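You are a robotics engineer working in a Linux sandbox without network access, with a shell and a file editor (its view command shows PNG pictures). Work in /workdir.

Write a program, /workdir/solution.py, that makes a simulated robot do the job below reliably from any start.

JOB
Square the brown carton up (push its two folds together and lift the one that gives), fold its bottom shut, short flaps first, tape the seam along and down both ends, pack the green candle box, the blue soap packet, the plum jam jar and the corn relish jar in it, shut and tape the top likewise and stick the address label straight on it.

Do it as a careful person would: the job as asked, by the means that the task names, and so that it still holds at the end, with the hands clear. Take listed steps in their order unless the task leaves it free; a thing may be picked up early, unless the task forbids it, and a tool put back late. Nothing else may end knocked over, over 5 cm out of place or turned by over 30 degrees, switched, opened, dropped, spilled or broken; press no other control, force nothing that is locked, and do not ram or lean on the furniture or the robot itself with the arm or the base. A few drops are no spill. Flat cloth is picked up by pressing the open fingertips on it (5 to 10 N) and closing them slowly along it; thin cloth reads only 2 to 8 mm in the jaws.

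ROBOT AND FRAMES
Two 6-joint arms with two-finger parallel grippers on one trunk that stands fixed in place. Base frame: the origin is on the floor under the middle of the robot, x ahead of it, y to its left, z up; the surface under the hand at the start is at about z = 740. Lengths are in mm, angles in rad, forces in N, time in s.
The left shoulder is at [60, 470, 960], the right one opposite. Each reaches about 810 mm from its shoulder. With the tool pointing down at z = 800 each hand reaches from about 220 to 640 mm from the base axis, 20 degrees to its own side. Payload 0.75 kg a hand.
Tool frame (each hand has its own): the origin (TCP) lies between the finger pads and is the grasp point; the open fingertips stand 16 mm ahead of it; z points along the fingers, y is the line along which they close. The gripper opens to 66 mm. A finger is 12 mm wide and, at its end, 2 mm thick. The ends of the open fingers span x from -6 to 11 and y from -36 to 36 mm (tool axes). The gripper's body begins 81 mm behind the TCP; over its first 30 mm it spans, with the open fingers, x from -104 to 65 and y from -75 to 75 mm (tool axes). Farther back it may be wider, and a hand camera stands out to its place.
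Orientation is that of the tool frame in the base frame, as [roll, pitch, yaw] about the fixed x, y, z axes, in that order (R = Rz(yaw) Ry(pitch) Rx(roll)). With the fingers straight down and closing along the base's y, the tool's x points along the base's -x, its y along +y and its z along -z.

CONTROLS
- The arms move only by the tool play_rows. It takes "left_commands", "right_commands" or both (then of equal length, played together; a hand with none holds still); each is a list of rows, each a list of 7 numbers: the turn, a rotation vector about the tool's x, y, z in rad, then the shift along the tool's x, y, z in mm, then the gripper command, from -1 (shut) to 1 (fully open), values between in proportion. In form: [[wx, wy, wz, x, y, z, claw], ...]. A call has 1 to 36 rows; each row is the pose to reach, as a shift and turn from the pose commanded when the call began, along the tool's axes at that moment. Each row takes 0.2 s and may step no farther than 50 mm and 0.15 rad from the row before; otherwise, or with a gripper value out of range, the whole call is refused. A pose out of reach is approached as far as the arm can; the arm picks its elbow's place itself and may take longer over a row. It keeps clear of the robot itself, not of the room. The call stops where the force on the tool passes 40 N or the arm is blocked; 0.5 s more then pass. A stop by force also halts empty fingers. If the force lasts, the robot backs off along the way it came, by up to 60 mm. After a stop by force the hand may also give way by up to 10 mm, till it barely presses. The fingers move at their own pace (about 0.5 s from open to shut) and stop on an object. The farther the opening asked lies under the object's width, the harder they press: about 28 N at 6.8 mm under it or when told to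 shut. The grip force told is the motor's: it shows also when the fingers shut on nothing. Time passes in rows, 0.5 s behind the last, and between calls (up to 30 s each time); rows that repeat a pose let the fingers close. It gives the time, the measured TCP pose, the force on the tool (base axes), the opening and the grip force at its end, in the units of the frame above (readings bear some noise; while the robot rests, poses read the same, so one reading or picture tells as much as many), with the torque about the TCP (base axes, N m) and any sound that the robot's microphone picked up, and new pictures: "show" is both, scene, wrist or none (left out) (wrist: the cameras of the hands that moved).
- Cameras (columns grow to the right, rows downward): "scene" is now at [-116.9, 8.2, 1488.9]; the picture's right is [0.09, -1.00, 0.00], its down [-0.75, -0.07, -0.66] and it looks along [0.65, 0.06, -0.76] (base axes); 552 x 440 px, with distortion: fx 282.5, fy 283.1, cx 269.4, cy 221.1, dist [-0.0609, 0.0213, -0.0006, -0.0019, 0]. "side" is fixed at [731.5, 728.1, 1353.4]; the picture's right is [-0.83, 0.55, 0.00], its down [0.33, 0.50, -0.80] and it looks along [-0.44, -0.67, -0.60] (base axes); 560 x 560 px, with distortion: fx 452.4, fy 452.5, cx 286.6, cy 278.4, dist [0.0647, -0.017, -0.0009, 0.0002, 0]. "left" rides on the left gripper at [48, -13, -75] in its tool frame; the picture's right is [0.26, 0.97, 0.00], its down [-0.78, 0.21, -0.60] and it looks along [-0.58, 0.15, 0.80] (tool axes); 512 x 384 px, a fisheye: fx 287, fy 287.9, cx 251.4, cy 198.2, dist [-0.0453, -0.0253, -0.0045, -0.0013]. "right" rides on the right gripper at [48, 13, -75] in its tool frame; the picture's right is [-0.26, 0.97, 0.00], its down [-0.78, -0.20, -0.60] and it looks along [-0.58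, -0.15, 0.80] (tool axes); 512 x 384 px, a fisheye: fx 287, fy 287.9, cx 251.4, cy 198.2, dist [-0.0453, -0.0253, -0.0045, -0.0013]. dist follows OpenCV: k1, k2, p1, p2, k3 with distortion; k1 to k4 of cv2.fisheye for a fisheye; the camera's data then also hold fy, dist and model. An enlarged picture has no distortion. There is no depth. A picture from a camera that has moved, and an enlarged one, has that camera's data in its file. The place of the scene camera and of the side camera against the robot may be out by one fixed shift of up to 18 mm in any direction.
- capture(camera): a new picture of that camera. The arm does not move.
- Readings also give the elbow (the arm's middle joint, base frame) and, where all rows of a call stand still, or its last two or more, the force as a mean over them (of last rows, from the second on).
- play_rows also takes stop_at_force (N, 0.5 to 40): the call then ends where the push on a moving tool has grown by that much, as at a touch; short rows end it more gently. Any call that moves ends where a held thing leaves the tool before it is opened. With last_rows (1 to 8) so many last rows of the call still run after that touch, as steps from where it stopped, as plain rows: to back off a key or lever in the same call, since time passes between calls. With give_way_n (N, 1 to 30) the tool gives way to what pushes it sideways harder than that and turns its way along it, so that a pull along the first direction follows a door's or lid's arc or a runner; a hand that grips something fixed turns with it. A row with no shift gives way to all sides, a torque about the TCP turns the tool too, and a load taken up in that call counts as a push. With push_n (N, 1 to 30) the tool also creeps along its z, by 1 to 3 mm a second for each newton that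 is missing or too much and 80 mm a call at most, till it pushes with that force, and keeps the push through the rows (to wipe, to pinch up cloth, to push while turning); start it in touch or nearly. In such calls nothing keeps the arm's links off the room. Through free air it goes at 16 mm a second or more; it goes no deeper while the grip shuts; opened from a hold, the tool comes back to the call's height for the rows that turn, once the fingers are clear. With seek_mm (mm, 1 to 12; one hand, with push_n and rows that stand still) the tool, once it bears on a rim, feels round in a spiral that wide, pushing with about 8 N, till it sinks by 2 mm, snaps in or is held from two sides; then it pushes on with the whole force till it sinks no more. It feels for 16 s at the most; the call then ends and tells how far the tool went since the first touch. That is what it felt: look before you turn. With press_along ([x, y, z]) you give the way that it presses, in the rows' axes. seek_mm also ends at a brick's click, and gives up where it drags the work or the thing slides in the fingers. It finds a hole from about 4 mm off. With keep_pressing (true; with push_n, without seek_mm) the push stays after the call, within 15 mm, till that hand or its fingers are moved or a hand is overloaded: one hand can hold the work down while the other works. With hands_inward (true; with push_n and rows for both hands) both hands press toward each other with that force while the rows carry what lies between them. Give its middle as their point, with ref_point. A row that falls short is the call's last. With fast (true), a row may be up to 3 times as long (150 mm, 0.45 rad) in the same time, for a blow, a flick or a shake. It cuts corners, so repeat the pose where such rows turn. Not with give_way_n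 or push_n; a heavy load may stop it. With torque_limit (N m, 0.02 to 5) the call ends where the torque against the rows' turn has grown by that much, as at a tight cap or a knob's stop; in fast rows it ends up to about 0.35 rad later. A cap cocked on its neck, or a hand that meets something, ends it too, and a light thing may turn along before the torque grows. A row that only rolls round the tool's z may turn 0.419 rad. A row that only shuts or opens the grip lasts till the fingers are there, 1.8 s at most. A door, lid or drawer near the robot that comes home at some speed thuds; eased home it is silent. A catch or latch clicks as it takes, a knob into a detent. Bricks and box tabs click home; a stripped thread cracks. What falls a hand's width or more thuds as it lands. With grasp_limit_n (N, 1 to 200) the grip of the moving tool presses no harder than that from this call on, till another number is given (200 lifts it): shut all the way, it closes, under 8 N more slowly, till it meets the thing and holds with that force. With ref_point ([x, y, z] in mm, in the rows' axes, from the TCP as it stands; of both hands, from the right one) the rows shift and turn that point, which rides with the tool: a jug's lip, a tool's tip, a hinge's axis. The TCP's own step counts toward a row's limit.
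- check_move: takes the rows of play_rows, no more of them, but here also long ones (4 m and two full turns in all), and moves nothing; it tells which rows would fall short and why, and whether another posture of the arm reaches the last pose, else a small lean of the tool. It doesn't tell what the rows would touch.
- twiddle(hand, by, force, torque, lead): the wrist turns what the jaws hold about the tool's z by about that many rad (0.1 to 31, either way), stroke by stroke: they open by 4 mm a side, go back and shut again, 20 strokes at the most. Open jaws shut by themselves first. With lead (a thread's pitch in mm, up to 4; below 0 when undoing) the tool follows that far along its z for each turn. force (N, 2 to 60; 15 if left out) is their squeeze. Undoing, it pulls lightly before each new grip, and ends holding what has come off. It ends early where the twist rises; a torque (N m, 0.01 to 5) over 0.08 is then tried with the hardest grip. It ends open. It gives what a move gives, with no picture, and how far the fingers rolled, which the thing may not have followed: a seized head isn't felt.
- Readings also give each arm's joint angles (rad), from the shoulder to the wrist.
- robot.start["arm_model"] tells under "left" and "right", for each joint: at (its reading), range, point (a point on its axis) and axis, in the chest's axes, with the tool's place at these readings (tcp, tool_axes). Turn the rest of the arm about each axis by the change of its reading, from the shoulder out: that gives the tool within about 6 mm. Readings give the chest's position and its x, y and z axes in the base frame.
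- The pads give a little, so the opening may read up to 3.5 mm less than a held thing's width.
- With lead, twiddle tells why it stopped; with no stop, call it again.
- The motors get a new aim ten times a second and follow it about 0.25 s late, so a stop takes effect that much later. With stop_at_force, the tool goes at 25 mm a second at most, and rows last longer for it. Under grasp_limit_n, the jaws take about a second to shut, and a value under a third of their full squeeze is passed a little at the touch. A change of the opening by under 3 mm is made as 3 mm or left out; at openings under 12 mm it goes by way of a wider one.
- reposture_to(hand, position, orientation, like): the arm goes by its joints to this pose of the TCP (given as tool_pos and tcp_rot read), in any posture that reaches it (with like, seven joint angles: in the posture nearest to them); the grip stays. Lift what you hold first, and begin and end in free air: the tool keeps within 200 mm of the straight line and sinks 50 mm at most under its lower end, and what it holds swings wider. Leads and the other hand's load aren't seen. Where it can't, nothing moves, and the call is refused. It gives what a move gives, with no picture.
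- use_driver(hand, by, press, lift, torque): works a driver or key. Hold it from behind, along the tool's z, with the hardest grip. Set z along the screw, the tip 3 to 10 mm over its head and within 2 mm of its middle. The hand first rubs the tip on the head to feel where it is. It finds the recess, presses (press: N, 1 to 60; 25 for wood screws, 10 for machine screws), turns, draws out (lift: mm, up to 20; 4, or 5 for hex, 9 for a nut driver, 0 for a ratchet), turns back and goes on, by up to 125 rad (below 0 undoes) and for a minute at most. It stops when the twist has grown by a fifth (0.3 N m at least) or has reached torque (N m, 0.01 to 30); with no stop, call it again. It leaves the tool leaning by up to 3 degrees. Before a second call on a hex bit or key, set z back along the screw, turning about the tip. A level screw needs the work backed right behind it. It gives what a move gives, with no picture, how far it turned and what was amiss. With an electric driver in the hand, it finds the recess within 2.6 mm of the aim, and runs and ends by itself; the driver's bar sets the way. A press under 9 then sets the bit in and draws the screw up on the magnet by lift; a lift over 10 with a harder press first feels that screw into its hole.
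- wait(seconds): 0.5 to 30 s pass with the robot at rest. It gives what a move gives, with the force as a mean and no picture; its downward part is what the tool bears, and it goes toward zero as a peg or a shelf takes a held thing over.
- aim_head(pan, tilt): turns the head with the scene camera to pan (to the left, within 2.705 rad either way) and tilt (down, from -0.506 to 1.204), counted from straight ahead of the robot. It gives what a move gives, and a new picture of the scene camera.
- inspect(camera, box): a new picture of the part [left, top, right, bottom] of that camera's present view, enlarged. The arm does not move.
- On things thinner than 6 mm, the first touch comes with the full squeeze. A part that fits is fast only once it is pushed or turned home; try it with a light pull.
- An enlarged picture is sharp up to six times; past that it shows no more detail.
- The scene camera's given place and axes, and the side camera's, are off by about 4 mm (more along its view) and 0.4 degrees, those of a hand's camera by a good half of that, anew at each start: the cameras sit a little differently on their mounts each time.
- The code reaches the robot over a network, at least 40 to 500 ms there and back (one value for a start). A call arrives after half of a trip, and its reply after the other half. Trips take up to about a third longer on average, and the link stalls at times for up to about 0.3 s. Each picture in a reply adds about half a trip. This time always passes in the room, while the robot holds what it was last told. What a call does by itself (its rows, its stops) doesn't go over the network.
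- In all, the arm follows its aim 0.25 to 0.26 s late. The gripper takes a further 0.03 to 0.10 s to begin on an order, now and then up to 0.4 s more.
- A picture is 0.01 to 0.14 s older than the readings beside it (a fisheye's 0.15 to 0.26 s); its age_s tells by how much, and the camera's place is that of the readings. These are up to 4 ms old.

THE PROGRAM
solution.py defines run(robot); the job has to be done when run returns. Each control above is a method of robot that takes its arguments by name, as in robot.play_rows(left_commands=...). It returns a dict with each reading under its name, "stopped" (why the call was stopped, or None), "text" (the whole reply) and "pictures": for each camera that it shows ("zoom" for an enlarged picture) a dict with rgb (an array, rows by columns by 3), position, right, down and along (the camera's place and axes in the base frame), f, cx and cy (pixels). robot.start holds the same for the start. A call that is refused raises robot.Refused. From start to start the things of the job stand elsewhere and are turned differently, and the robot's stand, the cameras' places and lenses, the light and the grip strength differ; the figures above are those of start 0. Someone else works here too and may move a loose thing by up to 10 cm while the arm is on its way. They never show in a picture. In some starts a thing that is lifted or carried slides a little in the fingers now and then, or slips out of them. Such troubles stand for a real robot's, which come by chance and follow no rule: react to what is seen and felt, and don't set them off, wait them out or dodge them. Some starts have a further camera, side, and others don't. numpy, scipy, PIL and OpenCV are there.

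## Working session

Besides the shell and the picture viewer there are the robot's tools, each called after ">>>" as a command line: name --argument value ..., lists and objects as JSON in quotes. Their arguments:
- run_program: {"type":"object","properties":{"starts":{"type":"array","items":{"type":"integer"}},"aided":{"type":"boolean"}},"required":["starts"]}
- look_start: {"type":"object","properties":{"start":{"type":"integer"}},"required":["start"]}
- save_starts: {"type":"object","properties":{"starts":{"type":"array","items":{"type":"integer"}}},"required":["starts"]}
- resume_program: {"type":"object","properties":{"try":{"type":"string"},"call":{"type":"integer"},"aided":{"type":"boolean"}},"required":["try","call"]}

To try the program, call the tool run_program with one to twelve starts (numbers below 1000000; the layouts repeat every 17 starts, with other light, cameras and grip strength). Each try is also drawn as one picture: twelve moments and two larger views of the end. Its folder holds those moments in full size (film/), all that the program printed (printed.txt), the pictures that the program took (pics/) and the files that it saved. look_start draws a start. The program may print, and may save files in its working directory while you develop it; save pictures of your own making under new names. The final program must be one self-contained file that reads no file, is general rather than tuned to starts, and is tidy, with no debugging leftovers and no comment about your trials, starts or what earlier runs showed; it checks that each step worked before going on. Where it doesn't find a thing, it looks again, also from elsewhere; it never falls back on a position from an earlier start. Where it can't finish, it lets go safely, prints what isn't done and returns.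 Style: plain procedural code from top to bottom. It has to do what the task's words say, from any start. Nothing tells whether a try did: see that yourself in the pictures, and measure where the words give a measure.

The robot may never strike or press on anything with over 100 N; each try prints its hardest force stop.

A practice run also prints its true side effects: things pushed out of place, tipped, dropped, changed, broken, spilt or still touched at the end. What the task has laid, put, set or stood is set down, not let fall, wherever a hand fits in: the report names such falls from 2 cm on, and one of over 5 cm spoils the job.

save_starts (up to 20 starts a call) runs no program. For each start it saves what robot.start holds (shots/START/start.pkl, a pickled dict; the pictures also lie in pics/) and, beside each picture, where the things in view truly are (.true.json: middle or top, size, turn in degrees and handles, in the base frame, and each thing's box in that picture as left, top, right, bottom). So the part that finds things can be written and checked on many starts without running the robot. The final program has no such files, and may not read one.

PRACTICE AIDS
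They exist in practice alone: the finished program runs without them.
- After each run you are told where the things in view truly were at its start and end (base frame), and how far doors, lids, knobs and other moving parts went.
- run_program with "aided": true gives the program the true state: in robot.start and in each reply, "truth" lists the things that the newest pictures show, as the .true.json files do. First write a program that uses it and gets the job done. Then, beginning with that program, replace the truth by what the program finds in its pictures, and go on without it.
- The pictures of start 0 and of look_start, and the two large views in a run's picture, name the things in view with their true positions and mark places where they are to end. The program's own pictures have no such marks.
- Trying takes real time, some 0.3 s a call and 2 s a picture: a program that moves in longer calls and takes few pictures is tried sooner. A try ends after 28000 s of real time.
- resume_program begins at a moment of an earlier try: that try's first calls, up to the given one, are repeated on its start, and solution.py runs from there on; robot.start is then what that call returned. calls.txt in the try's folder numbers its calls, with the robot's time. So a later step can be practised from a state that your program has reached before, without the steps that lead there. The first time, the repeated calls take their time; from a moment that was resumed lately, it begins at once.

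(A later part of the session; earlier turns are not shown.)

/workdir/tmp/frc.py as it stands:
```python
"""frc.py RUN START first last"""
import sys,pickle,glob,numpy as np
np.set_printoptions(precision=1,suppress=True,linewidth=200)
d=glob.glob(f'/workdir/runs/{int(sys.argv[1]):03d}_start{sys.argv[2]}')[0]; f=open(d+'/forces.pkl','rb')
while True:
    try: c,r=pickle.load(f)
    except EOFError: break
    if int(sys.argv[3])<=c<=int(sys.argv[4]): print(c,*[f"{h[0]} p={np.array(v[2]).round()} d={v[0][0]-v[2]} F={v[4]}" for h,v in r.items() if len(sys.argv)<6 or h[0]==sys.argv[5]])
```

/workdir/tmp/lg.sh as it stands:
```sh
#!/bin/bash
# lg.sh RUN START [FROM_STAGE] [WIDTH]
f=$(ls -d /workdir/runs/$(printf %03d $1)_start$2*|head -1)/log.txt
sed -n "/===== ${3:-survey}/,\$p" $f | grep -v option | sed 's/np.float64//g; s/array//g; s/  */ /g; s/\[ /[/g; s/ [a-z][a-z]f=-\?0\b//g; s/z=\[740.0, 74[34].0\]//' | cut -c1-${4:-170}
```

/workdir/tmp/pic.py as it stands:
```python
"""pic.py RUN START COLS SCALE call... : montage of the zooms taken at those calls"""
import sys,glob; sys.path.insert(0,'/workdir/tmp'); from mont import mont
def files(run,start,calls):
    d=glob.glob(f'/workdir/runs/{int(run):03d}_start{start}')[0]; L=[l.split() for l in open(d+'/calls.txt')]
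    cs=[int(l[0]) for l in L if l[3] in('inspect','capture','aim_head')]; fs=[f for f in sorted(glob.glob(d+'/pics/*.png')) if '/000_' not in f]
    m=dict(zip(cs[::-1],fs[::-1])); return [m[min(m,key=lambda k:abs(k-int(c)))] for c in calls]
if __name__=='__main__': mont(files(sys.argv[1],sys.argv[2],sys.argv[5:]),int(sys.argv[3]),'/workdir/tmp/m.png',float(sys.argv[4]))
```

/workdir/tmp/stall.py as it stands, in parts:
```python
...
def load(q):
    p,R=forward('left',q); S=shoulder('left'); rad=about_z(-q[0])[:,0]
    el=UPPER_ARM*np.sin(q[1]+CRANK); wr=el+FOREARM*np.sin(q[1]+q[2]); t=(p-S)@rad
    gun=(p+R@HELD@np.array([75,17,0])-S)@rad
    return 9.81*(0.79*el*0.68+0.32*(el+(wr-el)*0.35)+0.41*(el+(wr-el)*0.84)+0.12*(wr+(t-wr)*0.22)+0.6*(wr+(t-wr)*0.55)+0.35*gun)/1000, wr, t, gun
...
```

```bash
cd /workdir; bash tmp/lg.sh 112 127 'open_carton' 190 | head -60; sed -n '1,86p;115,277p' work1.py
```

```text
[47 100.3] ===== open_carton
[50 109.1] saw relish [399. 210. 0.] m 0.65 err [1. 4. 0.]
[59 127.1] ===== free_carton()
[59 127.1] ===== square_up()
[63 144.2] look [477. -106.] yaw 112 wall 2 m 0.94 err [-2. 4. -0. 0.] 
[75 155.8] touch -1.5 -9.6
[87 167.9] squeezed at 7.4 l: e=[2.8 -1.3 1.4] F=[-8. 21. 0.] gap=0/26N r: e=[-0.9 0.1 -0.2] F=[11. -19. 0.] gap=57/10N
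[89 171.2] lifted -11.0 l: e=[3.3 -1.7 1.6] F=[-5. 14. -1.] gap=0/26N r: e=[-0.3 3. 9.1] F=[1. -12. 1.] gap=56/5N
[90 171.2] true [470. -85.] yaw 109 wall 32 
[91 173.3] arc l: e=[2.3 -2. -0.8] F=[3. 3. -6.] gap=0/26N r: e=[-2.3 7.9 13.4] F=[1. -7. 3.] gap=55/2N
[92 175.0] arc l: e=[0.1 -0.3 -0.6] F=[-5. 8. -0.] gap=0/26N r: e=[-2.6 5. 8.6] F=[0. -3. -0.] gap=54/1N
[93 176.7] arc l: e=[1.2 0.8 1.9] F=[-5. 8. 3.] gap=0/26N r: e=[-0.7 1. 7.5] F=[-0. -1. -1.] gap=54/1N
[97 183.2] caged l: e=[2.2 -1.2 0.7] F=[-6. 9. 2.] gap=0/26N r: e=[3.8 -1.5 33.8] F=[-6. -6. 15.] gap=65/0N
[98 183.2] true [492. -143.] yaw 108 wall 94 
[110 202.8] bent l: e=[-0. -0.2 0.3] F=[4. 0. 1.] gap=0/25N r: e=[-7.4 -3.4 -25.6] F=[0. 4. 6.] gap=65/0N
[111 202.8] true [482. -161.] yaw 109 wall 134 
[114 206.6] bent l: e=[-0. -0.3 0.3] F=[3. 0. 1.] gap=0/26N r: e=[0.9 -7.1 -4.3] F=[3. -3. 11.] gap=66/0N
[115 206.6] true [481. -138.] yaw 109 wall 135 tilt=1 z=740 
[117 209.0] look [493. -174.] yaw 110 wall 121 m 0.85 err [1. 3. -0. 1.] 
[117 209.0] ===== stand_up()
[120 218.8] look [495. -176.] yaw 111 wall 123 m 0.81 err [1. 6. 1. 1.] tilt=2 z=740 
[123 222.6] left holds l: e=[-0.7 -1. 10.1] F=[2. -0. 16.] gap=0/26N r: e=[-2.9 -8.4 -10. ] F=[0. -1. -8.] gap=66/0N
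[125 224.1] look [500. -172.] yaw 116 wall 101 m 0.48 err [-1. 26. 5. -11.] tilt=11 z=740 rtf=4
[126 224.1] look [500. -172.] yaw 116 wall 101 m 0.51 err [-0. 26. 5. -11.] tilt=11 z=740 rtf=4
[126 224.1] TROUBLE the right hand cannot get at its work open_carton:1424 g:2531 stand_up:1395 approach:533 choose:2472 choose:462
[133 244.2] marks [7364. 3609. 6526. 8255. 8430. 6485.]
[134 244.2] look [516. -444.] yaw 94 wall 75 m 0.53 err [27. -25. -9. -8.] tilt=17 z=762 fbf=3
[135 244.2] saw tape [656. 309. -82.] m 0.72
[135 244.2] saw candle [498. 333. -96.] m 0.68 err [-1. 4. -4.]
[135 244.2] saw soap [514. 208. -123.] m 0.57 err [1. 5. -4.]
[135 244.2] saw jam [380. 317. 0.] m 0.54 err [-2. 3. 0.]
[135 244.2] saw relish [392. 416. 0.] m 0.70 err [-3. 3. 0.]
[135 244.2] ===== square_up()
[135 244.2] TROUBLE the left hand cannot get at its work open_carton:1423 g:2531 square_up:1305 fold_ways:1202 best:1198 choose:2472 choose:462
[142 255.1] marks [9187. 4411. 7040. 9077. 9154. 6360.]
[143 255.1] look [537. -453.] yaw 94 wall 68 m 0.44 err [48. -33. -9. -15.] tilt=17 z=762 fbf=3
[144 255.1] look [537. -453.] yaw 94 wall 68 m 0.51 err [48. -33. -9. -15.] tilt=17 z=762 fbf=3
[145 255.1] saw tape [656. 309. -82.] m 0.72
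[145 255.1] saw candle [499. 333. -97.] m 0.66 err [-0. 4. -5.]
[145 255.1] saw soap [515. 208. -122.] m 0.56 err [2. 5. -3.]
[145 255.1] saw jam [380. 317. 0.] m 0.54 err [-2. 3. 0.]
[145 255.1] saw relish [392. 416. 0.] m 0.71 err [-3. 3. 0.]
[145 255.1] ===== square_up()
[145 255.1] TROUBLE the left hand cannot get at its work open_carton:1423 g:2531 square_up:1305 fold_ways:1202 best:1198 choose:2472 choose:462
[152 266.5] marks [9385. 4416. 7293. 8682. 8807. 6492.]
[153 266.5] look [539. -453.] yaw 94 wall 67 m 0.45 err [50. -34. -9. -16.] tilt=17 z=762 fbf=3
[154 266.5] look [534. -452.] yaw 94 wall 69 m 0.50 err [45. -32. -9. -14.] tilt=17 z=762 fbf=3
[155 266.5] look [535. -452.] yaw 94 wall 69 m 0.53 err [45. -32. -9. -14.] tilt=17 z=762 fbf=3
[156 266.5] saw tape [656. 309. -82.] m 0.71
[156 266.5] saw candle [499. 333. -97.] m 0.66 err [-0. 4. -5.]
[156 266.5] saw soap [514. 208. -125.] m 0.52 err [1. 5. -6.]
[156 266.5] saw jam [380. 317. 0.] m 0.54 err [-2. 3. 0.]
[156 266.5] saw relish [392. 416. 0.] m 0.71 err [-3. 3. 0.]
[156 266.5] ===== square_up()
[156 266.5] TROUBLE the left hand cannot get at its work open_carton:1423 g:2531 square_up:1305 fold_ways:1202 best:1198 choose:2472 choose:462
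[163 278.8] marks [9332. 4408. 7238. 8554. 9324. 6511.]
[164 278.8] look [538. -453.] yaw 94 wall 68 m 0.43 err [49. -34. -9. -16.] tilt=17 z=762 fbf=3
[165 278.8] look [534. -452.] yaw 94 wall 69 m 0.50 err [45. -32. -9. -14.] tilt=17 z=762 fbf=3
[166 278.8] look [533. -451.] yaw 94 wall 70 m 0.54 err [44. -32. -9. -14.] tilt=17 z=762 fbf=3
[167 278.8] saw tape [656. 309. -82.] m 0.72


# ------------------------------------------------- squaring and standing up

STATION_YAW = 35.0


def left_fold(wall, share):
    """Where the left fold is; once the carton is half open, it comes that share of the way to the right one."""
    box = WORLD['box']
    come = share * SHORT * np.diff(np.interp([box['wall'], wall], [48, 88], [0, 1]))[0]
    return box['middle'] + ((LONG + SHORT * cosd(box['wall'])) / 2 - come) * box['u']


def left_fold_keys(walls, share, swing, tilt, offset):
    """The edge of the shut left fingertips is at the left fold, which stays on the table."""
    u, n = box_axes()
    keys = []
    for wall in walls:
        point = left_fold(wall, share) + u + offset * n + np.interp(wall, [40, 52, 88], [5, 8.5, 11]) * Z
        R = turn(u, -tilt) @ turn(Z, swing) @ leaning(-u, max(19, wall - 56))
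        keys.append((point - R @ [11, 0, 16], R, 0))
    return keys


def right_fold_keys(walls, share, offset, flip):
    """The outer right fingertip sits in the groove of the right fold and leads it along its arc.

    From square on, the inner fingertip presses on top and the outer one lies behind the wall.
    """
    u, n = box_axes()

    def key(wall, radius, inward, up, lean, opening, finger):
        along = inward - LONG - 1 - radius * cosd(wall)
        point = left_fold(wall, share) + along * u + offset * n + (4.5 + radius * sind(wall) + up) * Z
        return tips_at(point, axes(u * sind(lean) - Z * cosd(lean), flip * u), opening, finger * flip)

    keys = []
    for wall in walls:
        if wall <= 88:
            keys.append(key(wall, SHORT - np.interp(wall, [30, 80], [0, 6]), 0, 0,
                            np.interp(wall, [20, 60], [15, 12]), 54, -1))
        elif wall <= 91:
            keys.append(key(88, SHORT, 55, -3, 25 * (wall == 91), 54 if wall == 89 else OPEN, 1))
        else:
            keys.append(key(wall, SHORT, 55 - 28 * np.tan(np.radians(wall - 90)), -3, 25, OPEN, 1))
    return keys


def fold_path(hand, walls, way):
    """From above the table beside the fold, then along its arc."""
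    keys = (left_fold_keys if hand == 'left' else right_fold_keys)(np.maximum(walls, WORLD['box']['wall']), *way)
    out = 12 * SIDE[hand] * box_axes()[0]
    return [shifted(keys[0], out + 50 * Z), shifted(keys[0], out + 8 * Z), *keys,
            shifted(keys[-1], out + 10 * Z), shifted(keys[-1], 2 * out + 45 * Z)]


def fold_ways():
    """How each hand is best turned to its fold, and how the two share the way."""
    def best(hand, ways, walls):
        return ways[choose(hand, [fold_path(hand, walls, way) for way in ways])[0]]

    walls = [2, 8, 30, 60, 88, 91, 128]
    offset = best('right', [(0.4, offset, flip) for offset in (0, 20, -20, 35) for flip in (1, -1)], walls)[1]
    left = best('left', [(share, swing, tilt, across) for swing in (0, -20, 20) for tilt in (0, 20, 35)
                         for share in (0.8, 0.4, 0) for across in (0, 35, -25) if abs(across - offset) < 50],
                [2, 30, 55, 70, 88])
    return {'left': left, 'right': best('right', [(left[0], offset, flip) for flip in (1, -1)], walls)}


def press_folds(force):
    for hand in HANDS:
        ARM[hand]['force'] = -force * SIDE[hand] * WORLD['box']['u']


def span():
    return np.linalg.norm(pose('left')[0] - pose('right')[0])


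def leave_folds():
    u = WORLD['box']['u']
    ease(*HANDS)
    play({h: [shifted(aim(h), 14 * SIDE[h] * u + up * Z) for up in (4, 50)] for h in HANDS}, step=12)
    look_at_carton()


def lift_fold(ways, walls, height):
    """The left fingertips stand on the table; the right one pushes the carton against them and lifts.

    If the carton opens, this returns each hand's keys for the angles in walls, put right by what was felt.
    """
    keys = approach({h: lambda h=h: [fold_path(h, walls[h], ways[h])] for h in HANDS}, look_at_carton)
    u = WORLD['box']['u']
    play({h: k[1:2] for h, k in keys.items()}, step=20)
    if not feel({h: -Z for h in HANDS}, 39):
        raise Trouble('the hands do not feel the table')
    level = pose('right')[0][2] + height
    log('touch', *[(pose(h)[0] - keys[h][2][0])[2].round(1) for h in HANDS])
    if (pose('right')[0] - keys['right'][2][0])[2] > -1:
        WORLD['blocks']['feeder'][1][:] += 10
        raise Trouble('the right hand has met something above the table')
    for along in (0, 7, 7):
        nudge('right', along * u + np.clip(level - pose('right')[0][2], -2, 2 if along else height) * Z, step=5)
    if not feel({'right': u}, 36):
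        return None
    for force in (10, 20):
        press_folds(force)
        play({h: [aim(h)] for h in HANDS})
    note(f"squeezed at {pose('right')[0][2] - level + height:.1f}")
    keys = {h: [shifted(key, aim(h)[0] - k[2][0]) for key in k[2:]] for h, k in keys.items()}
    before = span()
    move('right', *keys['right'][1:3], step=8)
    press_folds(13)
    play({'left': [aim('left')], 'right': keys['right'][3:7]}, step=12)
    note(f'lifted {span() - before:.1f}'); peek()
    if -26 < span() - before < -6 and lag('left', Z) > -5 and (push('right', u) > 4 or DRY):
        return keys
    ease(*HANDS)
    play({'left': [aim('left')], 'right': keys['right'][5::-1]}, step=12)
    return None


def catch_fold(ways, walls):
    """Take both folds of a carton that has sunk back half way."""
    keys = approach({h: lambda h=h: [fold_path(h, walls[h], ways[h])] for h in HANDS}, look_at_carton)
    play({h: k[1:2] for h, k in keys.items()}, step=20)
    feel({'left': -Z}, 39)
    keys['left'] = [shifted(key, (pose('left')[0] - keys['left'][2][0] + 4) * Z) for key in keys['left']]
    play({h: k[2:3] for h, k in keys.items()}, step=6)
    press_folds(8)
    play({h: k[2:9] for h, k in keys.items()}, step=12)
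    return {h: k[2:] for h, k in keys.items()}


def square_up():
    """Push the folds together and lift the right one; bend the walls past square to set them."""
    rise = [2, *range(8, 89, 4)]
    walls = {'left': rise, 'right': [*rise, 89, 90, 90, 91, *range(92, 129, 4), *range(124, 99, -4)]}
    for height in (9, 10.5, 7.5, 12, 6, 9):
        ways = fold_ways()
        keys = lift_fold(ways, walls, height) if WORLD['box']['wall'] < 8 else catch_fold(ways, walls)
        if keys:
            break
        leave_folds()
    else:
        raise Trouble('no fold gives')
    square, u = len(rise), WORLD['box']['u']
    for force, first, last in ((10, 7, 12), (6, 12, 17), (3, 17, square)):
        press_folds(force)
        play({h: k[first:last] for h, k in keys.items()}, step=14)
        note('arc')
    ease('right')
    move('right', keys['right'][square], step=8, bend=4)
    bear('right', 9)
    move('right', *keys['right'][square + 1:square + 6], step=8, bend=4)
    bear('right', 14)
    note('caged'); peek()
    if lag('right', -Z) < -15:
        raise Trouble('the carton has sunk back')
    if lag('right', -Z) > 22:  # the outer fingertip has stayed on top
        keys['right'] = [shifted(key, 24 * Z) for key in keys['right']]
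        ARM['right']['force'] = -10 * Z
        nudge('right', 24 * Z, step=6)
        bear('right', 14)
    set_box(middle=left_fold(88, ways['left'][0]) - (LONG / 2 - 12 + SHORT / 2 * cosd(112)) * u, wall=112)
    ease('left')
    move('left', *keys['left'][-2:])
    park('left')
    for first in (square + 6, square + 10):
        move('right', *keys['right'][first:first + 4], step=12)
        bear('right', 12)
        note('bent'); peek()
    move('right', *keys['right'][square + 14:-2], step=12)
    look_at_carton(walls=(0, -20, 20, -45, -70))
    if WORLD['box']['wall'] < 80:
        raise Trouble('the carton did not open')


def upper_wall():
    """The middle of the lying carton's upper wall."""
    box = WORLD['box']
    return (box['middle'] - SHORT / 2 * cosd(box['wall']) * box['u']
            + (SHORT * sind(box['wall']) + 1.5 * CARD) * Z)


def carrying_keys(slant, offset, delay, flip):
    """Pinch the upper bottom flap, then carry the carton, bottom up, to the station."""
    u, n = box_axes()
    start, goal = upper_wall(), WORLD['station']

    def key(wall, M, bent, opening):
        flap, normal = M @ [0, cosd(bent), sind(bent)], M @ [0, -sind(bent), cosd(bent)]
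        point = wall + M @ [offset, HIGH / 2, 0] + (FLAP - 17) * flap
        return point, axes(M[:, 0] * sind(slant) - flap * cosd(slant), flip * normal), opening

    lying = np.c_[u, n, Z]
    pinch = key(start, lying, 22, OPEN)
    keys = [shifted(pinch, -55 * pinch[1][:, 2] - 20 * Z), shifted(pinch, -10 * Z), shifted(pinch, 0, 0)]
    for t, height in ((0, 125), (0.05, 175), (0.15, 190), (0.3, 200), (0.5, 200), (0.75, 190), (1, 170), (1, 132)):
        M = turn(Z, (STATION_YAW - yaw_of(u)) * t**delay) @ turn(u, 90 * t) @ lying
        middle = (start + (goal - start) * t) * [1, 1, 0] + (TABLE + height) * Z
        keys.append(key(middle + M @ [-20 * t, 0, SHORT / 2], M, np.interp(t, [0.5, 1], [22, 3]), 0))
    return keys + [shifted(keys[-1], 0, OPEN), shifted(keys[-1], -55 * keys[-1][1][:, 2], OPEN)]


def stand_up():
    """The left hand keeps the carton open while the right one takes it and stands it up."""
    def holding(along):
        keys = [tips_at(upper_wall() + along * WORLD['box']['u'], slanting(azimuth, lean, flip), 0)
                for azimuth in (180, 210, 240) for lean in (25, 40) for flip in (1, -1)]
        return [[shifted(k, 45 * Z), shifted(k, -3 * Z), shifted(k, 60 * Z)] for k in keys]

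    over_base = np.clip(100 + SHORT * cosd(WORLD['box']['wall']), 0, 55)  # pressed beyond its base, it may tip
    along = next((a for a in np.arange(over_base, 100, 15) if rate('left', holding(a))[0] > 20), 100)
    held = approach({'left': lambda: holding(along)}, look_at_carton, ('carton',))['left']
    ARM['left']['force'] = -5 * Z
    move('left', held[1], step=12)
    note('left holds')
    ease('right')
    nudge('right', 45 * Z - 15 * WORLD['box']['u'], step=12)
    look_at_carton(walls=(0, -25, -60))
    if WORLD['box']['wall'] > 125:
        nudge('left', SHORT * (sind(122) - sind(WORLD['box']['wall'])) * Z, step=6)
        look_at_carton(walls=(0, -25, -60))
    if WORLD['box']['wall'] < 75:
        raise Trouble('the carton fell shut again')
    turned = max(0, yaw_of(WORLD['box']['u']) - 97)
    ways = [(slant - turned, offset, delay, flip) for slant in (35, 45, 25) for offset in (0, -35)
            for delay in (1, 0.5, 2) for flip in (1, -1)]
    keys = approach({'right': lambda: [carrying_keys(*way) for way in ways]}, look_at_carton)['right']
    move('right', keys[1], step=15)
    move('right', keys[2], keys[2], keys[2], step=5)
    note('pinched')
    if not 1 < gap('right') < 7:
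        raise Trouble('the flap is not between the fingers')
    ease('left')
    move('left', held[2], step=20)
    park('left')
    WORLD['doubts'].append({'state': 'standing', 'middle': WORLD['station'], 'u': heading(STATION_YAW), 'wall': 82})
    move('right', *keys[3:-3], step=22)
    if gap('right') < 1:
        raise Trouble('the carton slipped out of the fingers')
    move('right', keys[-3], step=8); peek(); note('down')
    jaws('right', OPEN)
    move('right', keys[-1], step=15)
    set_box(**WORLD['doubts'][-1])
    look_at_carton(walls=(0, -15, 12))
```

```bash
cd /workdir && export OMP_NUM_THREADS=1 && python3 tmp/pic.py 112 127 3 0.9 111 115 117 120 125 133; grep -E "^\[1(1[7-9]|2[0-6]) " runs/112_start127/log.txt | cut -c1-160; for f in runs/11[2]_start*/log.txt runs/109_start*/log.txt runs/107_start*/log.txt; do echo -n "$(echo $f | cut -d/ -f2): "; sed -n '/===== stand_up/,/pinched/p' $f | grep -E "look|left holds" | head -3 | sed 's/^\[[0-9 .]*\] //; s/  */ /g; s/ m 0\.[0-9]*//; s/gap=[0-9/N]*//g; s/ r: .*//; s/look \[[^]]*\] yaw//; s/z=740//; s/err \[.* \(-\?[0-9]*\.\)\]/e\1/' | tr '\n' '|'; echo; done
```

```text
[117 209.0] look [ 493. -174.] yaw 110 wall 121 m 0.85 err [ 1.  3. -0.  1.] 
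[117 209.0] ===== stand_up()
[117 209.0]    stand_up left option 3/12 margin 0.25 q4 0.81 elbow 0.34 {}
[120 218.8] look [ 495. -176.] yaw 111 wall 123 m 0.81 err [1. 6. 1. 1.] tilt=2 z=740 
[123 222.6] left holds l: e=[-0.7 -1.  10.1] F=[ 2. -0. 16.] gap=0/26N r: e=[ -2.9  -8.4 -10. ] F=[ 0. -1. -8.] gap=66/0N
[125 224.1] look [ 500. -172.] yaw 116 wall 101 m 0.48 err [ -1.  26.   5. -11.] tilt=11 z=740 rtf=4
[126 224.1] look [ 500. -172.] yaw 116 wall 101 m 0.51 err [ -0.  26.   5. -11.] tilt=11 z=740 rtf=4
[126 224.1] TROUBLE the right hand cannot get at its work open_carton:1424 g:2531 stand_up:1395 approach:533 choose:2472 choose:462
112_start119:  96 wall 117 e-2. |left holds l: e=[-2. 4.7 -2.5] F=[0. 1. 6.] | 96 wall 122 e-2. |
112_start120:  89 wall 117 e-1. |left holds l: e=[-0.4 2.4 -2.4] F=[1. 0. 5.] | 89 wall 123 e-0. |
112_start121:  93 wall 118 e-1. |left holds l: e=[-1. 1.7 -4. ] F=[ 2. -1. 3.] | 93 wall 125 e-1. |
112_start122:  86 wall 122 e-2. |left holds l: e=[-2.3 2.1 -4.9] F=[2. 0. 5.] | 86 wall 128 e-2. |
112_start123:  99 wall 120 e-1. |left holds l: e=[-1.7 0.7 -3.4] F=[ 1. -0. 5.] | 99 wall 127 e-1. |
112_start124:  92 wall 121 e-1. |left holds l: e=[-1.6 2.7 -2.8] F=[1. 1. 5.] | 92 wall 127 e-1. |
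112_start125:  90 wall 113 e-1. |left holds l: e=[-0.2 2.2 -1.7] F=[ 1. -2. 4.] | 92 wall 120 e-1. |
112_start126:  89 wall 116 e-1. |left holds l: e=[ 0. 3.2 -4.7] F=[0. 0. 4.] | 89 wall 124 e-1. |
112_start127:  111 wall 123 e1. tilt=2  |left holds l: e=[-0.7 -1. 10.1] F=[ 2. -0. 16.] | 116 wall 101 e-11. tilt=11  rtf=4|
112_start128:  77 wall 114 e-1. |left holds l: e=[-0.9 2.5 -6.1] F=[ 1. -1. 4.] | 77 wall 126 e-0. |
112_start129:  84 wall 114 e-1. |left holds l: e=[-3.1 2.7 -8. ] F=[ 2. -1. 4.] | 84 wall 126 e-1. |
112_start130:  97 wall 122 e-1. |left holds l: e=[-1.5 2.5 -4.5] F=[ 1. -0. 4.] | 97 wall 127 e-1. |
109_start210:  88 wall 113 e-1. |left holds l: e=[0.5 1. 1.2] F=[2. 0. 8.] | 89 wall 116 e-1. |
109_start213:  75 wall 121 e-1. |left holds l: e=[ 3. 2. -4.5] F=[ 1. -1. 4.] | 75 wall 130 e-1. |
109_start215:  96 wall 122 e-1. |left holds l: e=[-2.2 2. -5.3] F=[1. 0. 4.] | 96 wall 129 e-1. |
109_start216:  110 wall 120 e1. |left holds l: e=[-0.8 -0.4 9.4] F=[-2. 7. 20.] | 110 wall 119 e1. rtf=2|
109_start217:  72 wall 117 e0. |left holds l: e=[ 1.2 4.3 -3.6] F=[3. 2. 9.] | 71 wall 126 e0. rtf=3|
109_start218:  103 wall 121 e-1. |left holds l: e=[-0.7 3. -9.4] F=[ 1. -1. 4.] | 103 wall 130 e-1. |
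109_start219:  107 wall 117 e-2. |left holds l: e=[-0.6 1.2 -1.8] F=[ 0. -0. 6.] | 107 wall 121 e-2. |
109_start220:  93 wall 116 e-1. |left holds l: e=[-1.4 3.9 -7.2] F=[1. 1. 3.] | 93 wall 125 e-1. |
109_start223:  92 wall 118 e-1. |left holds l: e=[ 0.2 -0.2 0.3] F=[ 2. -0. 5.] | 92 wall 125 e-0. |
109_start224:  88 wall 120 e-1. |left holds l: e=[ 1.2 2.7 -2.5] F=[ 1. -0. 4.] | 88 wall 126 e-1. |
109_start230:  77 wall 120 e-1. |left holds l: e=[ 0.6 4.4 -5.8] F=[ 1. -2. 3.] | 76 wall 131 e-0. |
109_start231:  86 wall 115 e-0. |left holds l: e=[ 0.6 2.4 -4.5] F=[2. 0. 4.] | 86 wall 125 e-1. |
107_start107:  92 wall 121 e-1. |left holds l: e=[-1. 3.9 -3.6] F=[ 2. -1. 5.] | 92 wall 126 e-1. |
107_start204:  102 wall 119 e-1. |left holds l: e=[-2.8 -0. -0.3] F=[-0. 1. 7.] | 102 wall 123 e-1. |
107_start205:  87 wall 109 e-1. |left holds l: e=[0.3 2.4 2. ] F=[2. 2. 8.] | 87 wall 118 e-1. |
107_start206:  91 wall 118 e-1. |left holds l: e=[-1.8 1.2 -2.4] F=[ 2. -0. 4.] | 92 wall 125 e-1. |
107_start207:  89 wall 118 e-1. |left holds l: e=[ 1.9 2.3 -7.1] F=[ 2. -1. 4.] | 89 wall 126 e-1. |
107_start208:  95 wall 114 e-1. |left holds l: e=[-3.9 3.6 -7.9] F=[ 0. -0. 4.] | 95 wall 125 e-1. |
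107_start209:  90 wall 114 e-1. |left holds l: e=[ 1.9 3. -5.2] F=[ 0. -1. 4.] | 90 wall 122 e-1. |
107_start210:  89 wall 116 e-1. |left holds l: e=[-1.9 2.1 -1.5] F=[ 2. -1. 6.] | 90 wall 121 e-1. |
107_start211:  98 wall 115 e-1. |left holds l: e=[2. 2.3 6.9] F=[-2. 3. 14.] | 98 wall 115 e-1. |
107_start212:  111 wall 123 e0. |left holds l: e=[ -3.6 1.7 -11.1] F=[ 0. -1. 4.] | 111 wall 134 e-0. |
107_start213:  76 wall 102 e11. | 76 wall 99 e7. |
107_start214:  83 wall 116 e-1. |left holds l: e=[ 0.7 5.2 -5.2] F=[ 2. -2. 4.] | 84 wall 125 e-1. |
```

View /workdir/tmp/m.png

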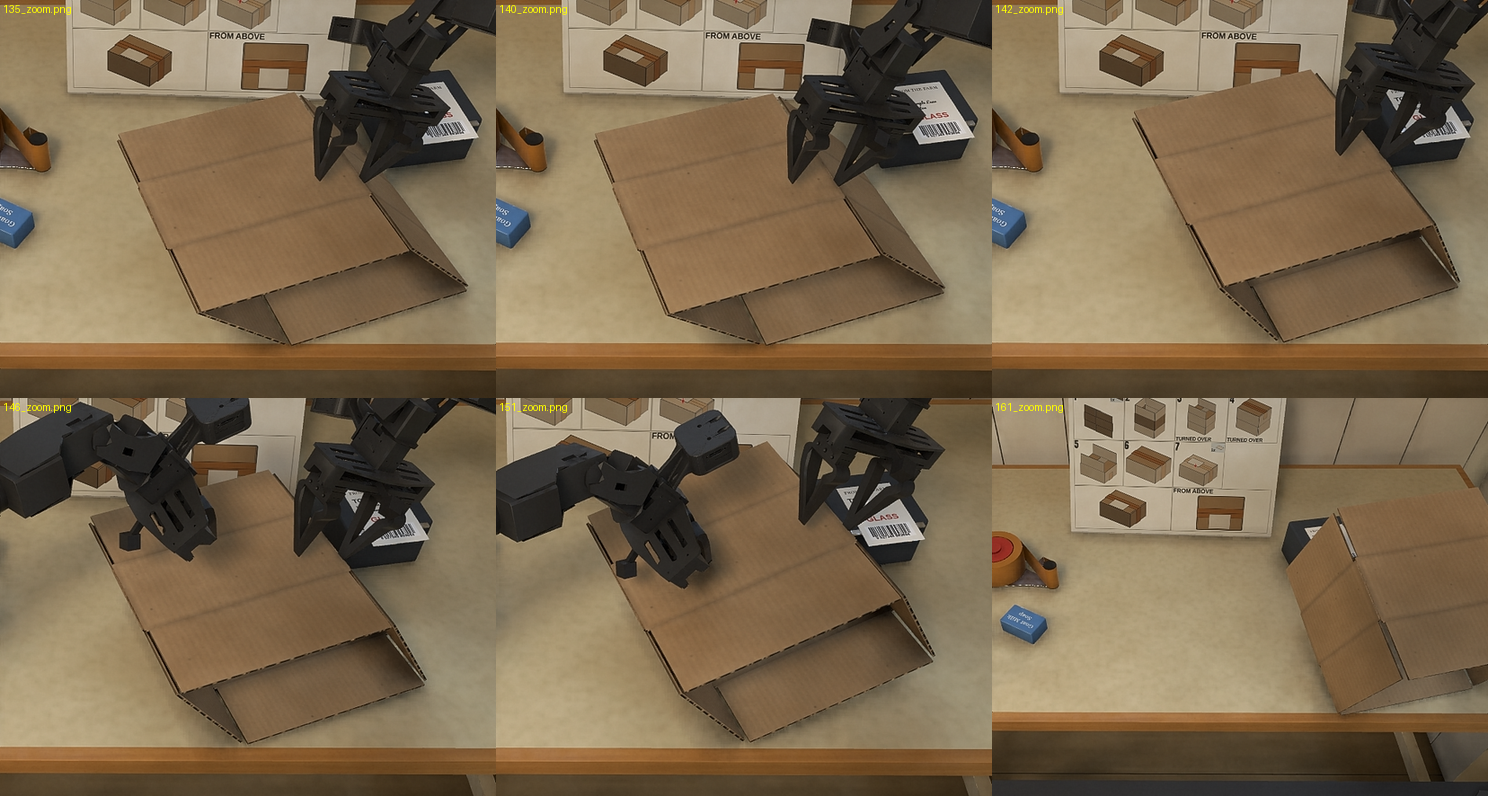

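```bash
cd /workdir && export OMP_NUM_THREADS=1 && cat > tmp/tw.py <<'EOF'
import sys,pickle,numpy as np
def unp(f):
    f=open(f,'rb')
    while True:
        try: yield pickle.load(f)
        except EOFError: return
run,start,a,b=map(int,sys.argv[1:5])
for call,stage,truth,arms,box in unp(f'runs/{run:03d}_start{start}/truth.pkl'):
    if a<=call<=b:
        print(call,'L',arms['left'][2][0].round(),'R',arms['right'][2][0].round())
        print('  ','; '.join(''.join(w[0] for w in t['name'].split()[1:])+str([int(v) for v in t['centre']])+(f" {t['now']:.0f}" if 'now' in t else f" y{t.get('yaw')} t{t.get('tilt')}") for t in truth if ('carton' in t['name'] and 'inside' not in t['name']) or 'feeder' in t['name'] or 'leaf' in t['name']))
EOF
python3 tmp/tw.py 112 127 111 133; python3 tmp/frc.py 112 127 115 132; sed -n '116,134p' runs/112_start127/calls.txt | cut -c1-100
```

```text
111 L [ 313.  533. 1092.] R [ 468. -205.  888.]
   c[501, -217, 742] y-71.0 t0; cbw[462, -106, 868] 46; cbbf[374, -137, 868] 0; crw[522, -275, 806] 134; crbf[437, -305, 806] -0; cbtf[550, -74, 868] 0; crtf[607, -246, 806] -0; cfbf[413, -248, 743] 1; clw[441, -47, 804] 134; clbf[356, -77, 804] 0
115 L [ 313.  533. 1092.] R [ 465. -180.  886.]
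   c[501, -195, 742] y-71.0 t1; cbw[461, -81, 866] 45; cbbf[372, -111, 865] 0; crw[520, -253, 805] 135; crbf[434, -282, 804] -0; cbtf[550, -51, 867] 0; cfbf[412, -225, 742] 1; crtf[605, -224, 806] -0; clw[442, -23, 803] 135; clbf[357, -52, 802] 0
117 L [ 313.  533. 1092.] R [ 483. -233.  912.]
   c[506, -217, 742] y-70.0 t0; cbw[477, -135, 892] 59; cbbf[388, -166, 892] 0; crw[532, -290, 818] 121; crbf[447, -320, 818] -0; cbtf[565, -103, 892] 0; crtf[617, -260, 818] -0; cfbf[417, -248, 743] 1; clw[450, -61, 816] 121; clbf[366, -91, 816] 0
120 L [ 464. -102.  957.] R [ 483. -234.  913.]
   c[509, -225, 746] y-70.0 t2; cbw[477, -135, 890] 58; cbbf[388, -167, 890] 0; cbtf[565, -104, 890] 0; crw[534, -294, 823] 122; crbf[449, -325, 822] -0; clw[452, -66, 813] 122; crtf[618, -264, 822] 0; clbf[367, -96, 813] 0; cltf[536, -36, 813] 0
125 L [ 464. -106.  926.] R [ 487. -237.  952.]
   c[512, -229, 765] y-69.0 t11; cbw[478, -139, 910] 67; cbbf[391, -172, 910] 0; cbtf[566, -106, 910] 0; clw[453, -73, 813] 113; crw[537, -296, 862] 113; crbf[453, -327, 862] 0; clbf[369, -104, 813] 0; cltf[537, -41, 813] 0; crtf[621, -262, 861] 4
126 L [ 464. -106.  926.] R [ 487. -237.  952.]
   c[512, -229, 766] y-69.0 t11; cbw[478, -139, 910] 67; cbbf[391, -172, 910] 0; cbtf[566, -106, 910] 0; clw[453, -73, 813] 113; crw[537, -296, 863] 113; crbf[453, -327, 862] 0; clbf[369, -105, 813] 0; cltf[537, -41, 813] 0; crtf[621, -261, 861] 4
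133 L [ 313.  532. 1091.] R [ 308. -549. 1088.]
   c[487, -410, 779] y-77.0 t17; cbbf[354, -460, 915] 0; cbw[441, -440, 943] 97; crbf[408, -563, 834] 0; cbtf[528, -420, 971] 0; crw[491, -544, 861] 83; crtf[575, -524, 888] 1; clbf[353, -325, 835] 0; clw[437, -306, 861] 83; cfbf[399, -430, 753] 3
116 l p=[ 313.  533. 1092.] d=[-4.3  0.1  2.1] F=[4.1, 1.2, 1.1] r p=[ 483. -233.  912.] d=[ 4.9 -1.2 15.9] F=[-1.0, -0.4, -3.1]
118 l p=[ 539.  276. 1063.] d=[ 2.6 -4.5 -1.7] F=[-5.2, 1.9, -1.5] r p=[ 483. -234.  913.] d=[ 4.6 -0.1 14.8] F=[-0.1, -0.3, -2.1]
119 l p=[ 464. -102.  957.] d=[-0.6 -2.9  1.1] F=[-4.0, 5.9, -0.3] r p=[ 483. -234.  913.] d=[ 4.7 -0.2 14.2] F=[-0.7, 1.3, -1.7]
121 l p=[ 464. -102.  952.] d=[-1.8 -0.8 -3.4] F=[1.5, -2.7, 2.5] r p=[ 483. -234.  914.] d=[ 4.7 -0.2 14.1] F=[0.4, -0.2, -3.1]
122 l p=[ 463. -103.  949.] d=[-2.2 -0.7 30.6] F=[-0.5, -0.1, -2.3] r p=[ 483. -234.  914.] d=[ 4.7 -0.2 14. ] F=[-1.0, 0.2, -2.4]
123 l p=[ 463. -104.  912.] d=[ -3.5   3.4 -26.8] F=[1.8, -0.2, 16.3] r p=[ 483. -236.  914.] d=[ 4.1  1.2 14.1] F=[0.2, -0.9, -8.4]
124 l p=[ 464. -106.  926.] d=[ -4.2   5.7 -40.2] F=[0.3, -0.2, 18.4] r p=[ 487. -237.  952.] d=[ 7.7 -8.8 33.9] F=[-0.5, 5.5, -13.7]
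127 l p=[ 459. -104.  901.] d=[ -0.1   4.1 -15.8] F=[-2.7, 1.9, 4.4] r p=[ 496. -255.  992.] d=[ 1.9 -2.5 21.4] F=[-1.3, 0.4, -4.7]
128 l p=[ 459. -102.  893.] d=[ 0.3  2.  -7.5] F=[-4.2, 4.8, 3.1] r p=[ 499. -255. 1044.] d=[ 1.6 -0.4 -0.8] F=[-8.4, -2.7, -4.2]
129 l p=[456. -84. 927.] d=[ 1.   0.4 25.7] F=[6.7, -9.1, 0.9] r p=[ 500. -256. 1044.] d=[ 1.1  0.3 -1.3] F=[-7.5, -2.3, -2.5]
130 l p=[456. -83. 977.] d=[-0.2 -0.3 30.5] F=[0.2, 0.4, -3.9] r p=[ 500. -256. 1044.] d=[ 1.1  0.3 -1.3] F=[-7.6, -3.0, -4.5]
131 l p=[456. -83. 978.] d=[-0.2 -0.2 29.4] F=[-0.6, 0.3, -3.0] r p=[ 309. -549. 1089.] d=[-3.3 -0.5  4.2] F=[5.0, -0.7, 1.6]
132 l p=[ 313.  532. 1091.] d=[-4.6  0.6  2.8] F=[3.6, 0.8, 2.1] r p=[ 308. -549. 1088.] d=[-2.7  0.3  4.6] F=[3.9, -0.4, 2.4]
116 209.0 s play_rows
117 209.2 s inspect
118 214.3 s play_rows
119 218.8 s play_rows
120 219.1 s inspect
121 220.1 s play_rows
122 221.0 s play_rows
123 222.6 s play_rows
124 224.1 s play_rows
125 224.3 s inspect
126 224.9 s inspect
127 226.9 s play_rows
128 228.4 s play_rows
129 229.9 s play_rows
130 231.4 s play_rows
131 236.7 s play_rows
132 244.2 s play_rows
133 244.4 s inspect
134 245.4 s inspect
```

```bash
cd /workdir && for f in runs/112_start*/log.txt runs/109_start*/log.txt runs/107_start*/log.txt; do echo -n "$(echo $f | cut -d/ -f2 | sed 's/start//'): "; sed -n '/===== square_up/,/pinched/p' $f | grep -E "caged|bent|left holds|right option [0-9]*/8" | sed 's/^\[[0-9 .]*\] //; s/  */ /g; s/\[ /[/g; s/ l: .* r: / /; s/gap=//; s/ square_up right option \([0-9]\).*/o\1/; s/\.[0-9]*//g; s/left holds/L/' | tr '\n' '|'; echo; done; python3 - <<'EOF'
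import sys; sys.path.insert(0,'tmp')
from pic import files
from PIL import Image
fs=files(112,127,[98,111,115,117,120,125])
W=Image.new('RGB',(1500,1000))
for i,f in enumerate(fs):
    W.paste(Image.open(f).crop((290,60,490,260)).resize((500,500),Image.LANCZOS),(500*(i%3),500*(i//3)))
W.save('tmp/m.png')
EOF
```

```text
112_119: o0|caged e=[4 -5 8] F=[-4 -12 13] 66/0N|bent e=[1 1 7] F=[1 1 11] 66/0N|bent e=[-1 -4 -4] F=[-4 -6 11] 66/0N|L e=[-2 -7 -9] F=[3 4 -0] 66/0N|
112_120: o2|caged e=[3 -2 10] F=[-4 -8 15] 66/0N|bent e=[3 3 7] F=[-1 -0 10] 66/0N|bent e=[-0 -3 -4] F=[-5 -8 10] 66/0N|L e=[-3 -3 -8] F=[3 3 -1] 66/0N|
112_121: o2|caged e=[3 -4 7] F=[-6 -9 13] 66/0N|bent e=[1 4 5] F=[3 3 11] 66/0N|bent e=[-2 -3 -5] F=[-3 -6 12] 66/0N|L e=[-4 -6 -11] F=[4 4 -1] 66/0N|
112_122: o6|caged e=[5 -6 8] F=[-3 -9 13] 66/0N|bent e=[4 1 7] F=[-1 2 10] 66/1N|bent e=[0 -2 -4] F=[2 2 11] 66/0N|L e=[-7 -11 -15] F=[2 3 -1] 66/0N|
112_123: o0|caged e=[6 -4 8] F=[-6 -12 14] 66/0N|bent e=[2 3 6] F=[-0 0 11] 66/1N|bent e=[-1 -1 -4] F=[-4 -6 10] 66/0N|L e=[-2 -3 -12] F=[4 4 -1] 66/0N|
112_124: o0|caged e=[3 -2 8] F=[-7 -14 14] 66/1N|bent e=[-0 4 5] F=[-2 1 11] 66/0N|bent e=[-0 -3 -5] F=[-4 -6 12] 66/0N|L e=[-4 -7 -15] F=[4 4 -1] 66/0N|
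112_125: o2|caged e=[4 -5 7 ] F=[-5 -12 13] 66/1N|bent e=[2 4 3] F=[2 4 10] 66/2N|bent e=[-2 -5 -5 ] F=[-6 -6 10] 66/0N|L e=[-3 -3 -4] F=[3 2 -0] 66/0N|
112_126: o6|caged e=[3 -4 7] F=[-4 -9 14] 66/0N|bent e=[1 1 5] F=[0 2 10] 66/0N|bent e=[-2 -4 -5] F=[-1 -2 12] 66/0N|L e=[-5 -3 -9] F=[2 2 -1] 66/0N|
112_127: o6|caged e=[3 -1 33] F=[-6 -6 15] 65/0N|bent e=[-7 -3 -25] F=[0 4 6] 65/0N|bent e=[0 -7 -4] F=[3 -3 11] 66/0N|L e=[-2 -8 -10 ] F=[0 -1 -8] 66/0N|o0|o0|o0|o0|o0|
112_128: o0|caged e=[4 -6 8] F=[-9 -10 13] 66/0N|bent e=[1 2 3] F=[-2 3 11] 66/0N|bent e=[-2 -6 -4] F=[-6 -6 11] 66/0N|L e=[-2 -6 -4] F=[3 3 -0] 66/0N|
112_129: o6|caged e=[3 -6 9] F=[-10 -13 12] 66/0N|bent e=[3 1 6] F=[3 3 11] 66/0N|bent e=[-1 -5 -4 ] F=[-5 -7 13] 66/0N|L e=[-6 -6 -5 ] F=[4 3 -1] 66/0N|
112_130: o4|caged e=[5 -4 9] F=[-6 -11 13] 66/0N|bent e=[-0 4 5] F=[-2 2 11] 66/0N|bent e=[0 -2 -4] F=[-4 -6 12] 66/0N|L e=[-3 -7 -15] F=[4 4 -0] 66/0N|
109_210: o2|caged e=[4 -4 6] F=[-5 -13 14] 66/0N|bent e=[1 3 2 ] F=[1 3 11] 66/0N|bent e=[-2 -3 -6 ] F=[-5 -7 10] 66/0N|L e=[-5 -3 -4] F=[2 2 -2] 66/0N|
109_213: o0|caged e=[2 -6 7] F=[-9 -11 13] 66/2N|bent e=[1 1 3] F=[-4 2 10] 66/0N|bent e=[-2 -4 -5] F=[-4 -4 12] 66/1N|L e=[-9 -6 -13] F=[4 2 -1] 66/0N|
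109_215: o4|caged e=[6 -7 8] F=[-4 -10 12] 66/0N|bent e=[0 2 4] F=[-3 1 11] 66/0N|bent e=[0 -5 -5] F=[-1 -3 11] 66/0N|L e=[-5 -7 -16] F=[4 4 -0] 66/0N|
109_216: o0|caged e=[-7 -13 -34 ] F=[1 1 3] 66/0N|o0|o0|caged e=[4 -8 7] F=[-8 -13 16] 66/1N|bent e=[-0 5 6] F=[-4 0 11] 66/1N|bent e=[-4 2 -6] F=[-2 0 14] 66/1N|L e=[-5 -8 -15] F=[5 2 -1] 66/0N|
109_217: o0|caged e=[2 -4 8] F=[-5 -10 14] 66/0N|bent e=[2 0 5 ] F=[-0 -1 10] 66/0N|bent e=[-2 -2 -4] F=[-4 -5 10] 66/0N|L e=[-3 -5 -8 ] F=[3 4 -0] 66/0N|
109_218: o0|caged e=[5 -7 8] F=[-8 -12 15] 66/0N|bent e=[-0 5 3] F=[-1 2 12] 66/0N|bent e=[-0 -2 -5] F=[1 -1 11] 66/0N|L e=[-6 -7 -14] F=[4 2 -1] 66/0N|
109_219: o0|caged e=[5 -6 7] F=[-6 -10 15] 66/0N|bent e=[0 3 6 ] F=[-4 1 10] 66/0N|bent e=[0 -3 -5] F=[-1 -3 10] 66/0N|L e=[-3 -5 -12] F=[4 3 -1] 66/0N|
109_220: o7|caged e=[3 -6 7] F=[-7 -16 14] 66/1N|bent e=[2 2 5] F=[1 2 11] 66/1N|bent e=[-0 -5 -5] F=[-4 -6 12] 66/0N|L e=[-2 -6 -8] F=[3 3 -0] 66/0N|
109_223: o2|caged e=[4 -5 9] F=[-6 -10 14] 66/2N|bent e=[2 2 5] F=[2 2 12] 66/2N|bent e=[0 -3 -3] F=[-2 -4 10] 65/0N|L e=[-3 -4 -8] F=[4 3 -1] 66/0N|
109_224: o2|caged e=[5 -5 9] F=[-6 -9 13] 66/0N|bent e=[3 2 5] F=[0 3 10] 66/0N|bent e=[1 -4 -4] F=[-3 -4 12] 66/1N|L e=[-4 -8 -11] F=[4 3 -0] 66/0N|
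109_230: o0|caged e=[6 -6 8] F=[-10 -10 14] 66/1N|bent e=[4 1 4] F=[1 2 11] 66/1N|bent e=[1 -3 -4] F=[-3 -4 12] 66/1N|L e=[-5 -6 -12] F=[3 3 0] 66/0N|
109_231: o6|caged e=[6 -5 8] F=[-8 -11 12] 66/1N|bent e=[5 3 4 ] F=[1 3 11] 66/0N|bent e=[-0 -2 -4] F=[-5 -7 12] 66/0N|L e=[-5 -3 -5] F=[3 2 1] 66/0N|
107_107: o0|caged e=[1 -3 9] F=[-7 -16 13] 66/0N|bent e=[-0 3 6] F=[-2 1 11] 66/0N|bent e=[-1 -2 -4] F=[-2 -3 13] 66/0N|L e=[-7 -6 -13] F=[3 4 -1] 66/0N|
107_204: o0|caged e=[3 -6 7] F=[-4 -11 13] 66/0N|bent e=[0 -0 7] F=[-0 -1 10] 66/0N|bent e=[-1 -2 -6] F=[-6 -9 12] 66/0N|L e=[-3 -7 -13] F=[4 4 -1] 66/0N|
107_205: o2|caged e=[6 5 34] F=[-6 -8 14] 66/0N|bent e=[3 4 11] F=[1 3 14] 64/0N|bent e=[0 -5 -10] F=[-2 -4 11] 66/0N|L e=[-2 -10 -19] F=[4 3 -1] 66/0N|
107_206: o2|caged e=[3 -6 5] F=[-7 -10 13] 66/0N|bent e=[1 1 2] F=[-0 2 12] 66/0N|bent e=[-2 -5 -7] F=[-3 -4 11] 66/0N|L e=[-6 -5 -12] F=[1 -0 -0] 66/0N|
107_207: o6|caged e=[3 -6 8 ] F=[-6 -11 14] 66/0N|bent e=[2 1 6] F=[-0 1 11] 66/0N|bent e=[-1 -3 -6] F=[0 -2 12] 66/0N|L e=[-8 -7 -11] F=[3 3 0] 66/0N|
107_208: o0|caged e=[5 -4 11] F=[-9 -13 13] 66/0N|bent e=[3 4 8] F=[2 2 11] 66/0N|bent e=[-1 -1 -2] F=[-3 -4 10] 66/0N|L e=[-5 -4 -4] F=[1 2 -1] 66/0N|
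107_209: o7|caged e=[2 -0 8] F=[-6 -14 14] 66/1N|bent e=[0 5 5] F=[0 1 11] 66/1N|bent e=[-1 -1 -4] F=[-2 -5 10] 66/0N|L e=[-5 -3 -6] F=[2 3 0] 66/0N|
107_210: o2|caged e=[6 -4 8 ] F=[-8 -16 16] 66/1N|bent e=[3 3 3] F=[0 3 10] 66/0N|bent e=[-0 -4 -4] F=[-2 -2 11] 66/0N|L e=[-5 -5 -7] F=[3 3 -0] 66/0N|
107_211: o6|caged e=[5 -2 8 ] F=[-3 -9 13] 66/0N|bent e=[-5 -8 -23] F=[0 1 2] 66/0N|bent e=[-10 -13 -27] F=[-3 -3 3] 66/0N|o2|o2|caged e=[2 -1 7] F=[-8 -10 12] 66/1N|bent e=[0 5 6] F=[0 2 12] 66/1N|bent e=[-4 2 -6] F=[1 3 11] 66/1N|L e=[-5 -4 -7] F=[2 4 4] 66/1N|
107_212: o6|caged e=[4 -5 7] F=[6 -2 12] 66/0N|bent e=[-1 5 4] F=[3 4 12] 66/0N|bent e=[-1 -2 -6] F=[3 2 14] 66/0N|L e=[-5 -4 -17] F=[-1 0 -2] 66/0N|
107_213: o0|o0|o0|caged e=[-7 -8 -23] F=[2 1 2] 66/0N|o0|o0|caged e=[1 -1 5] F=[-3 -5 12] 66/0N|bent e=[0 2 6] F=[-2 1 11] 66/0N|bent e=[-3 -0 -7] F=[0 0 12] 66/0N|
107_214: o2|caged e=[4 -4 7] F=[-8 -8 12] 66/0N|bent e=[3 1 4] F=[2 2 11] 66/0N|bent e=[-1 -5 -4] F=[-5 -6 13] 66/0N|L e=[-3 -4 -7] F=[4 2 -1] 66/0N|
```

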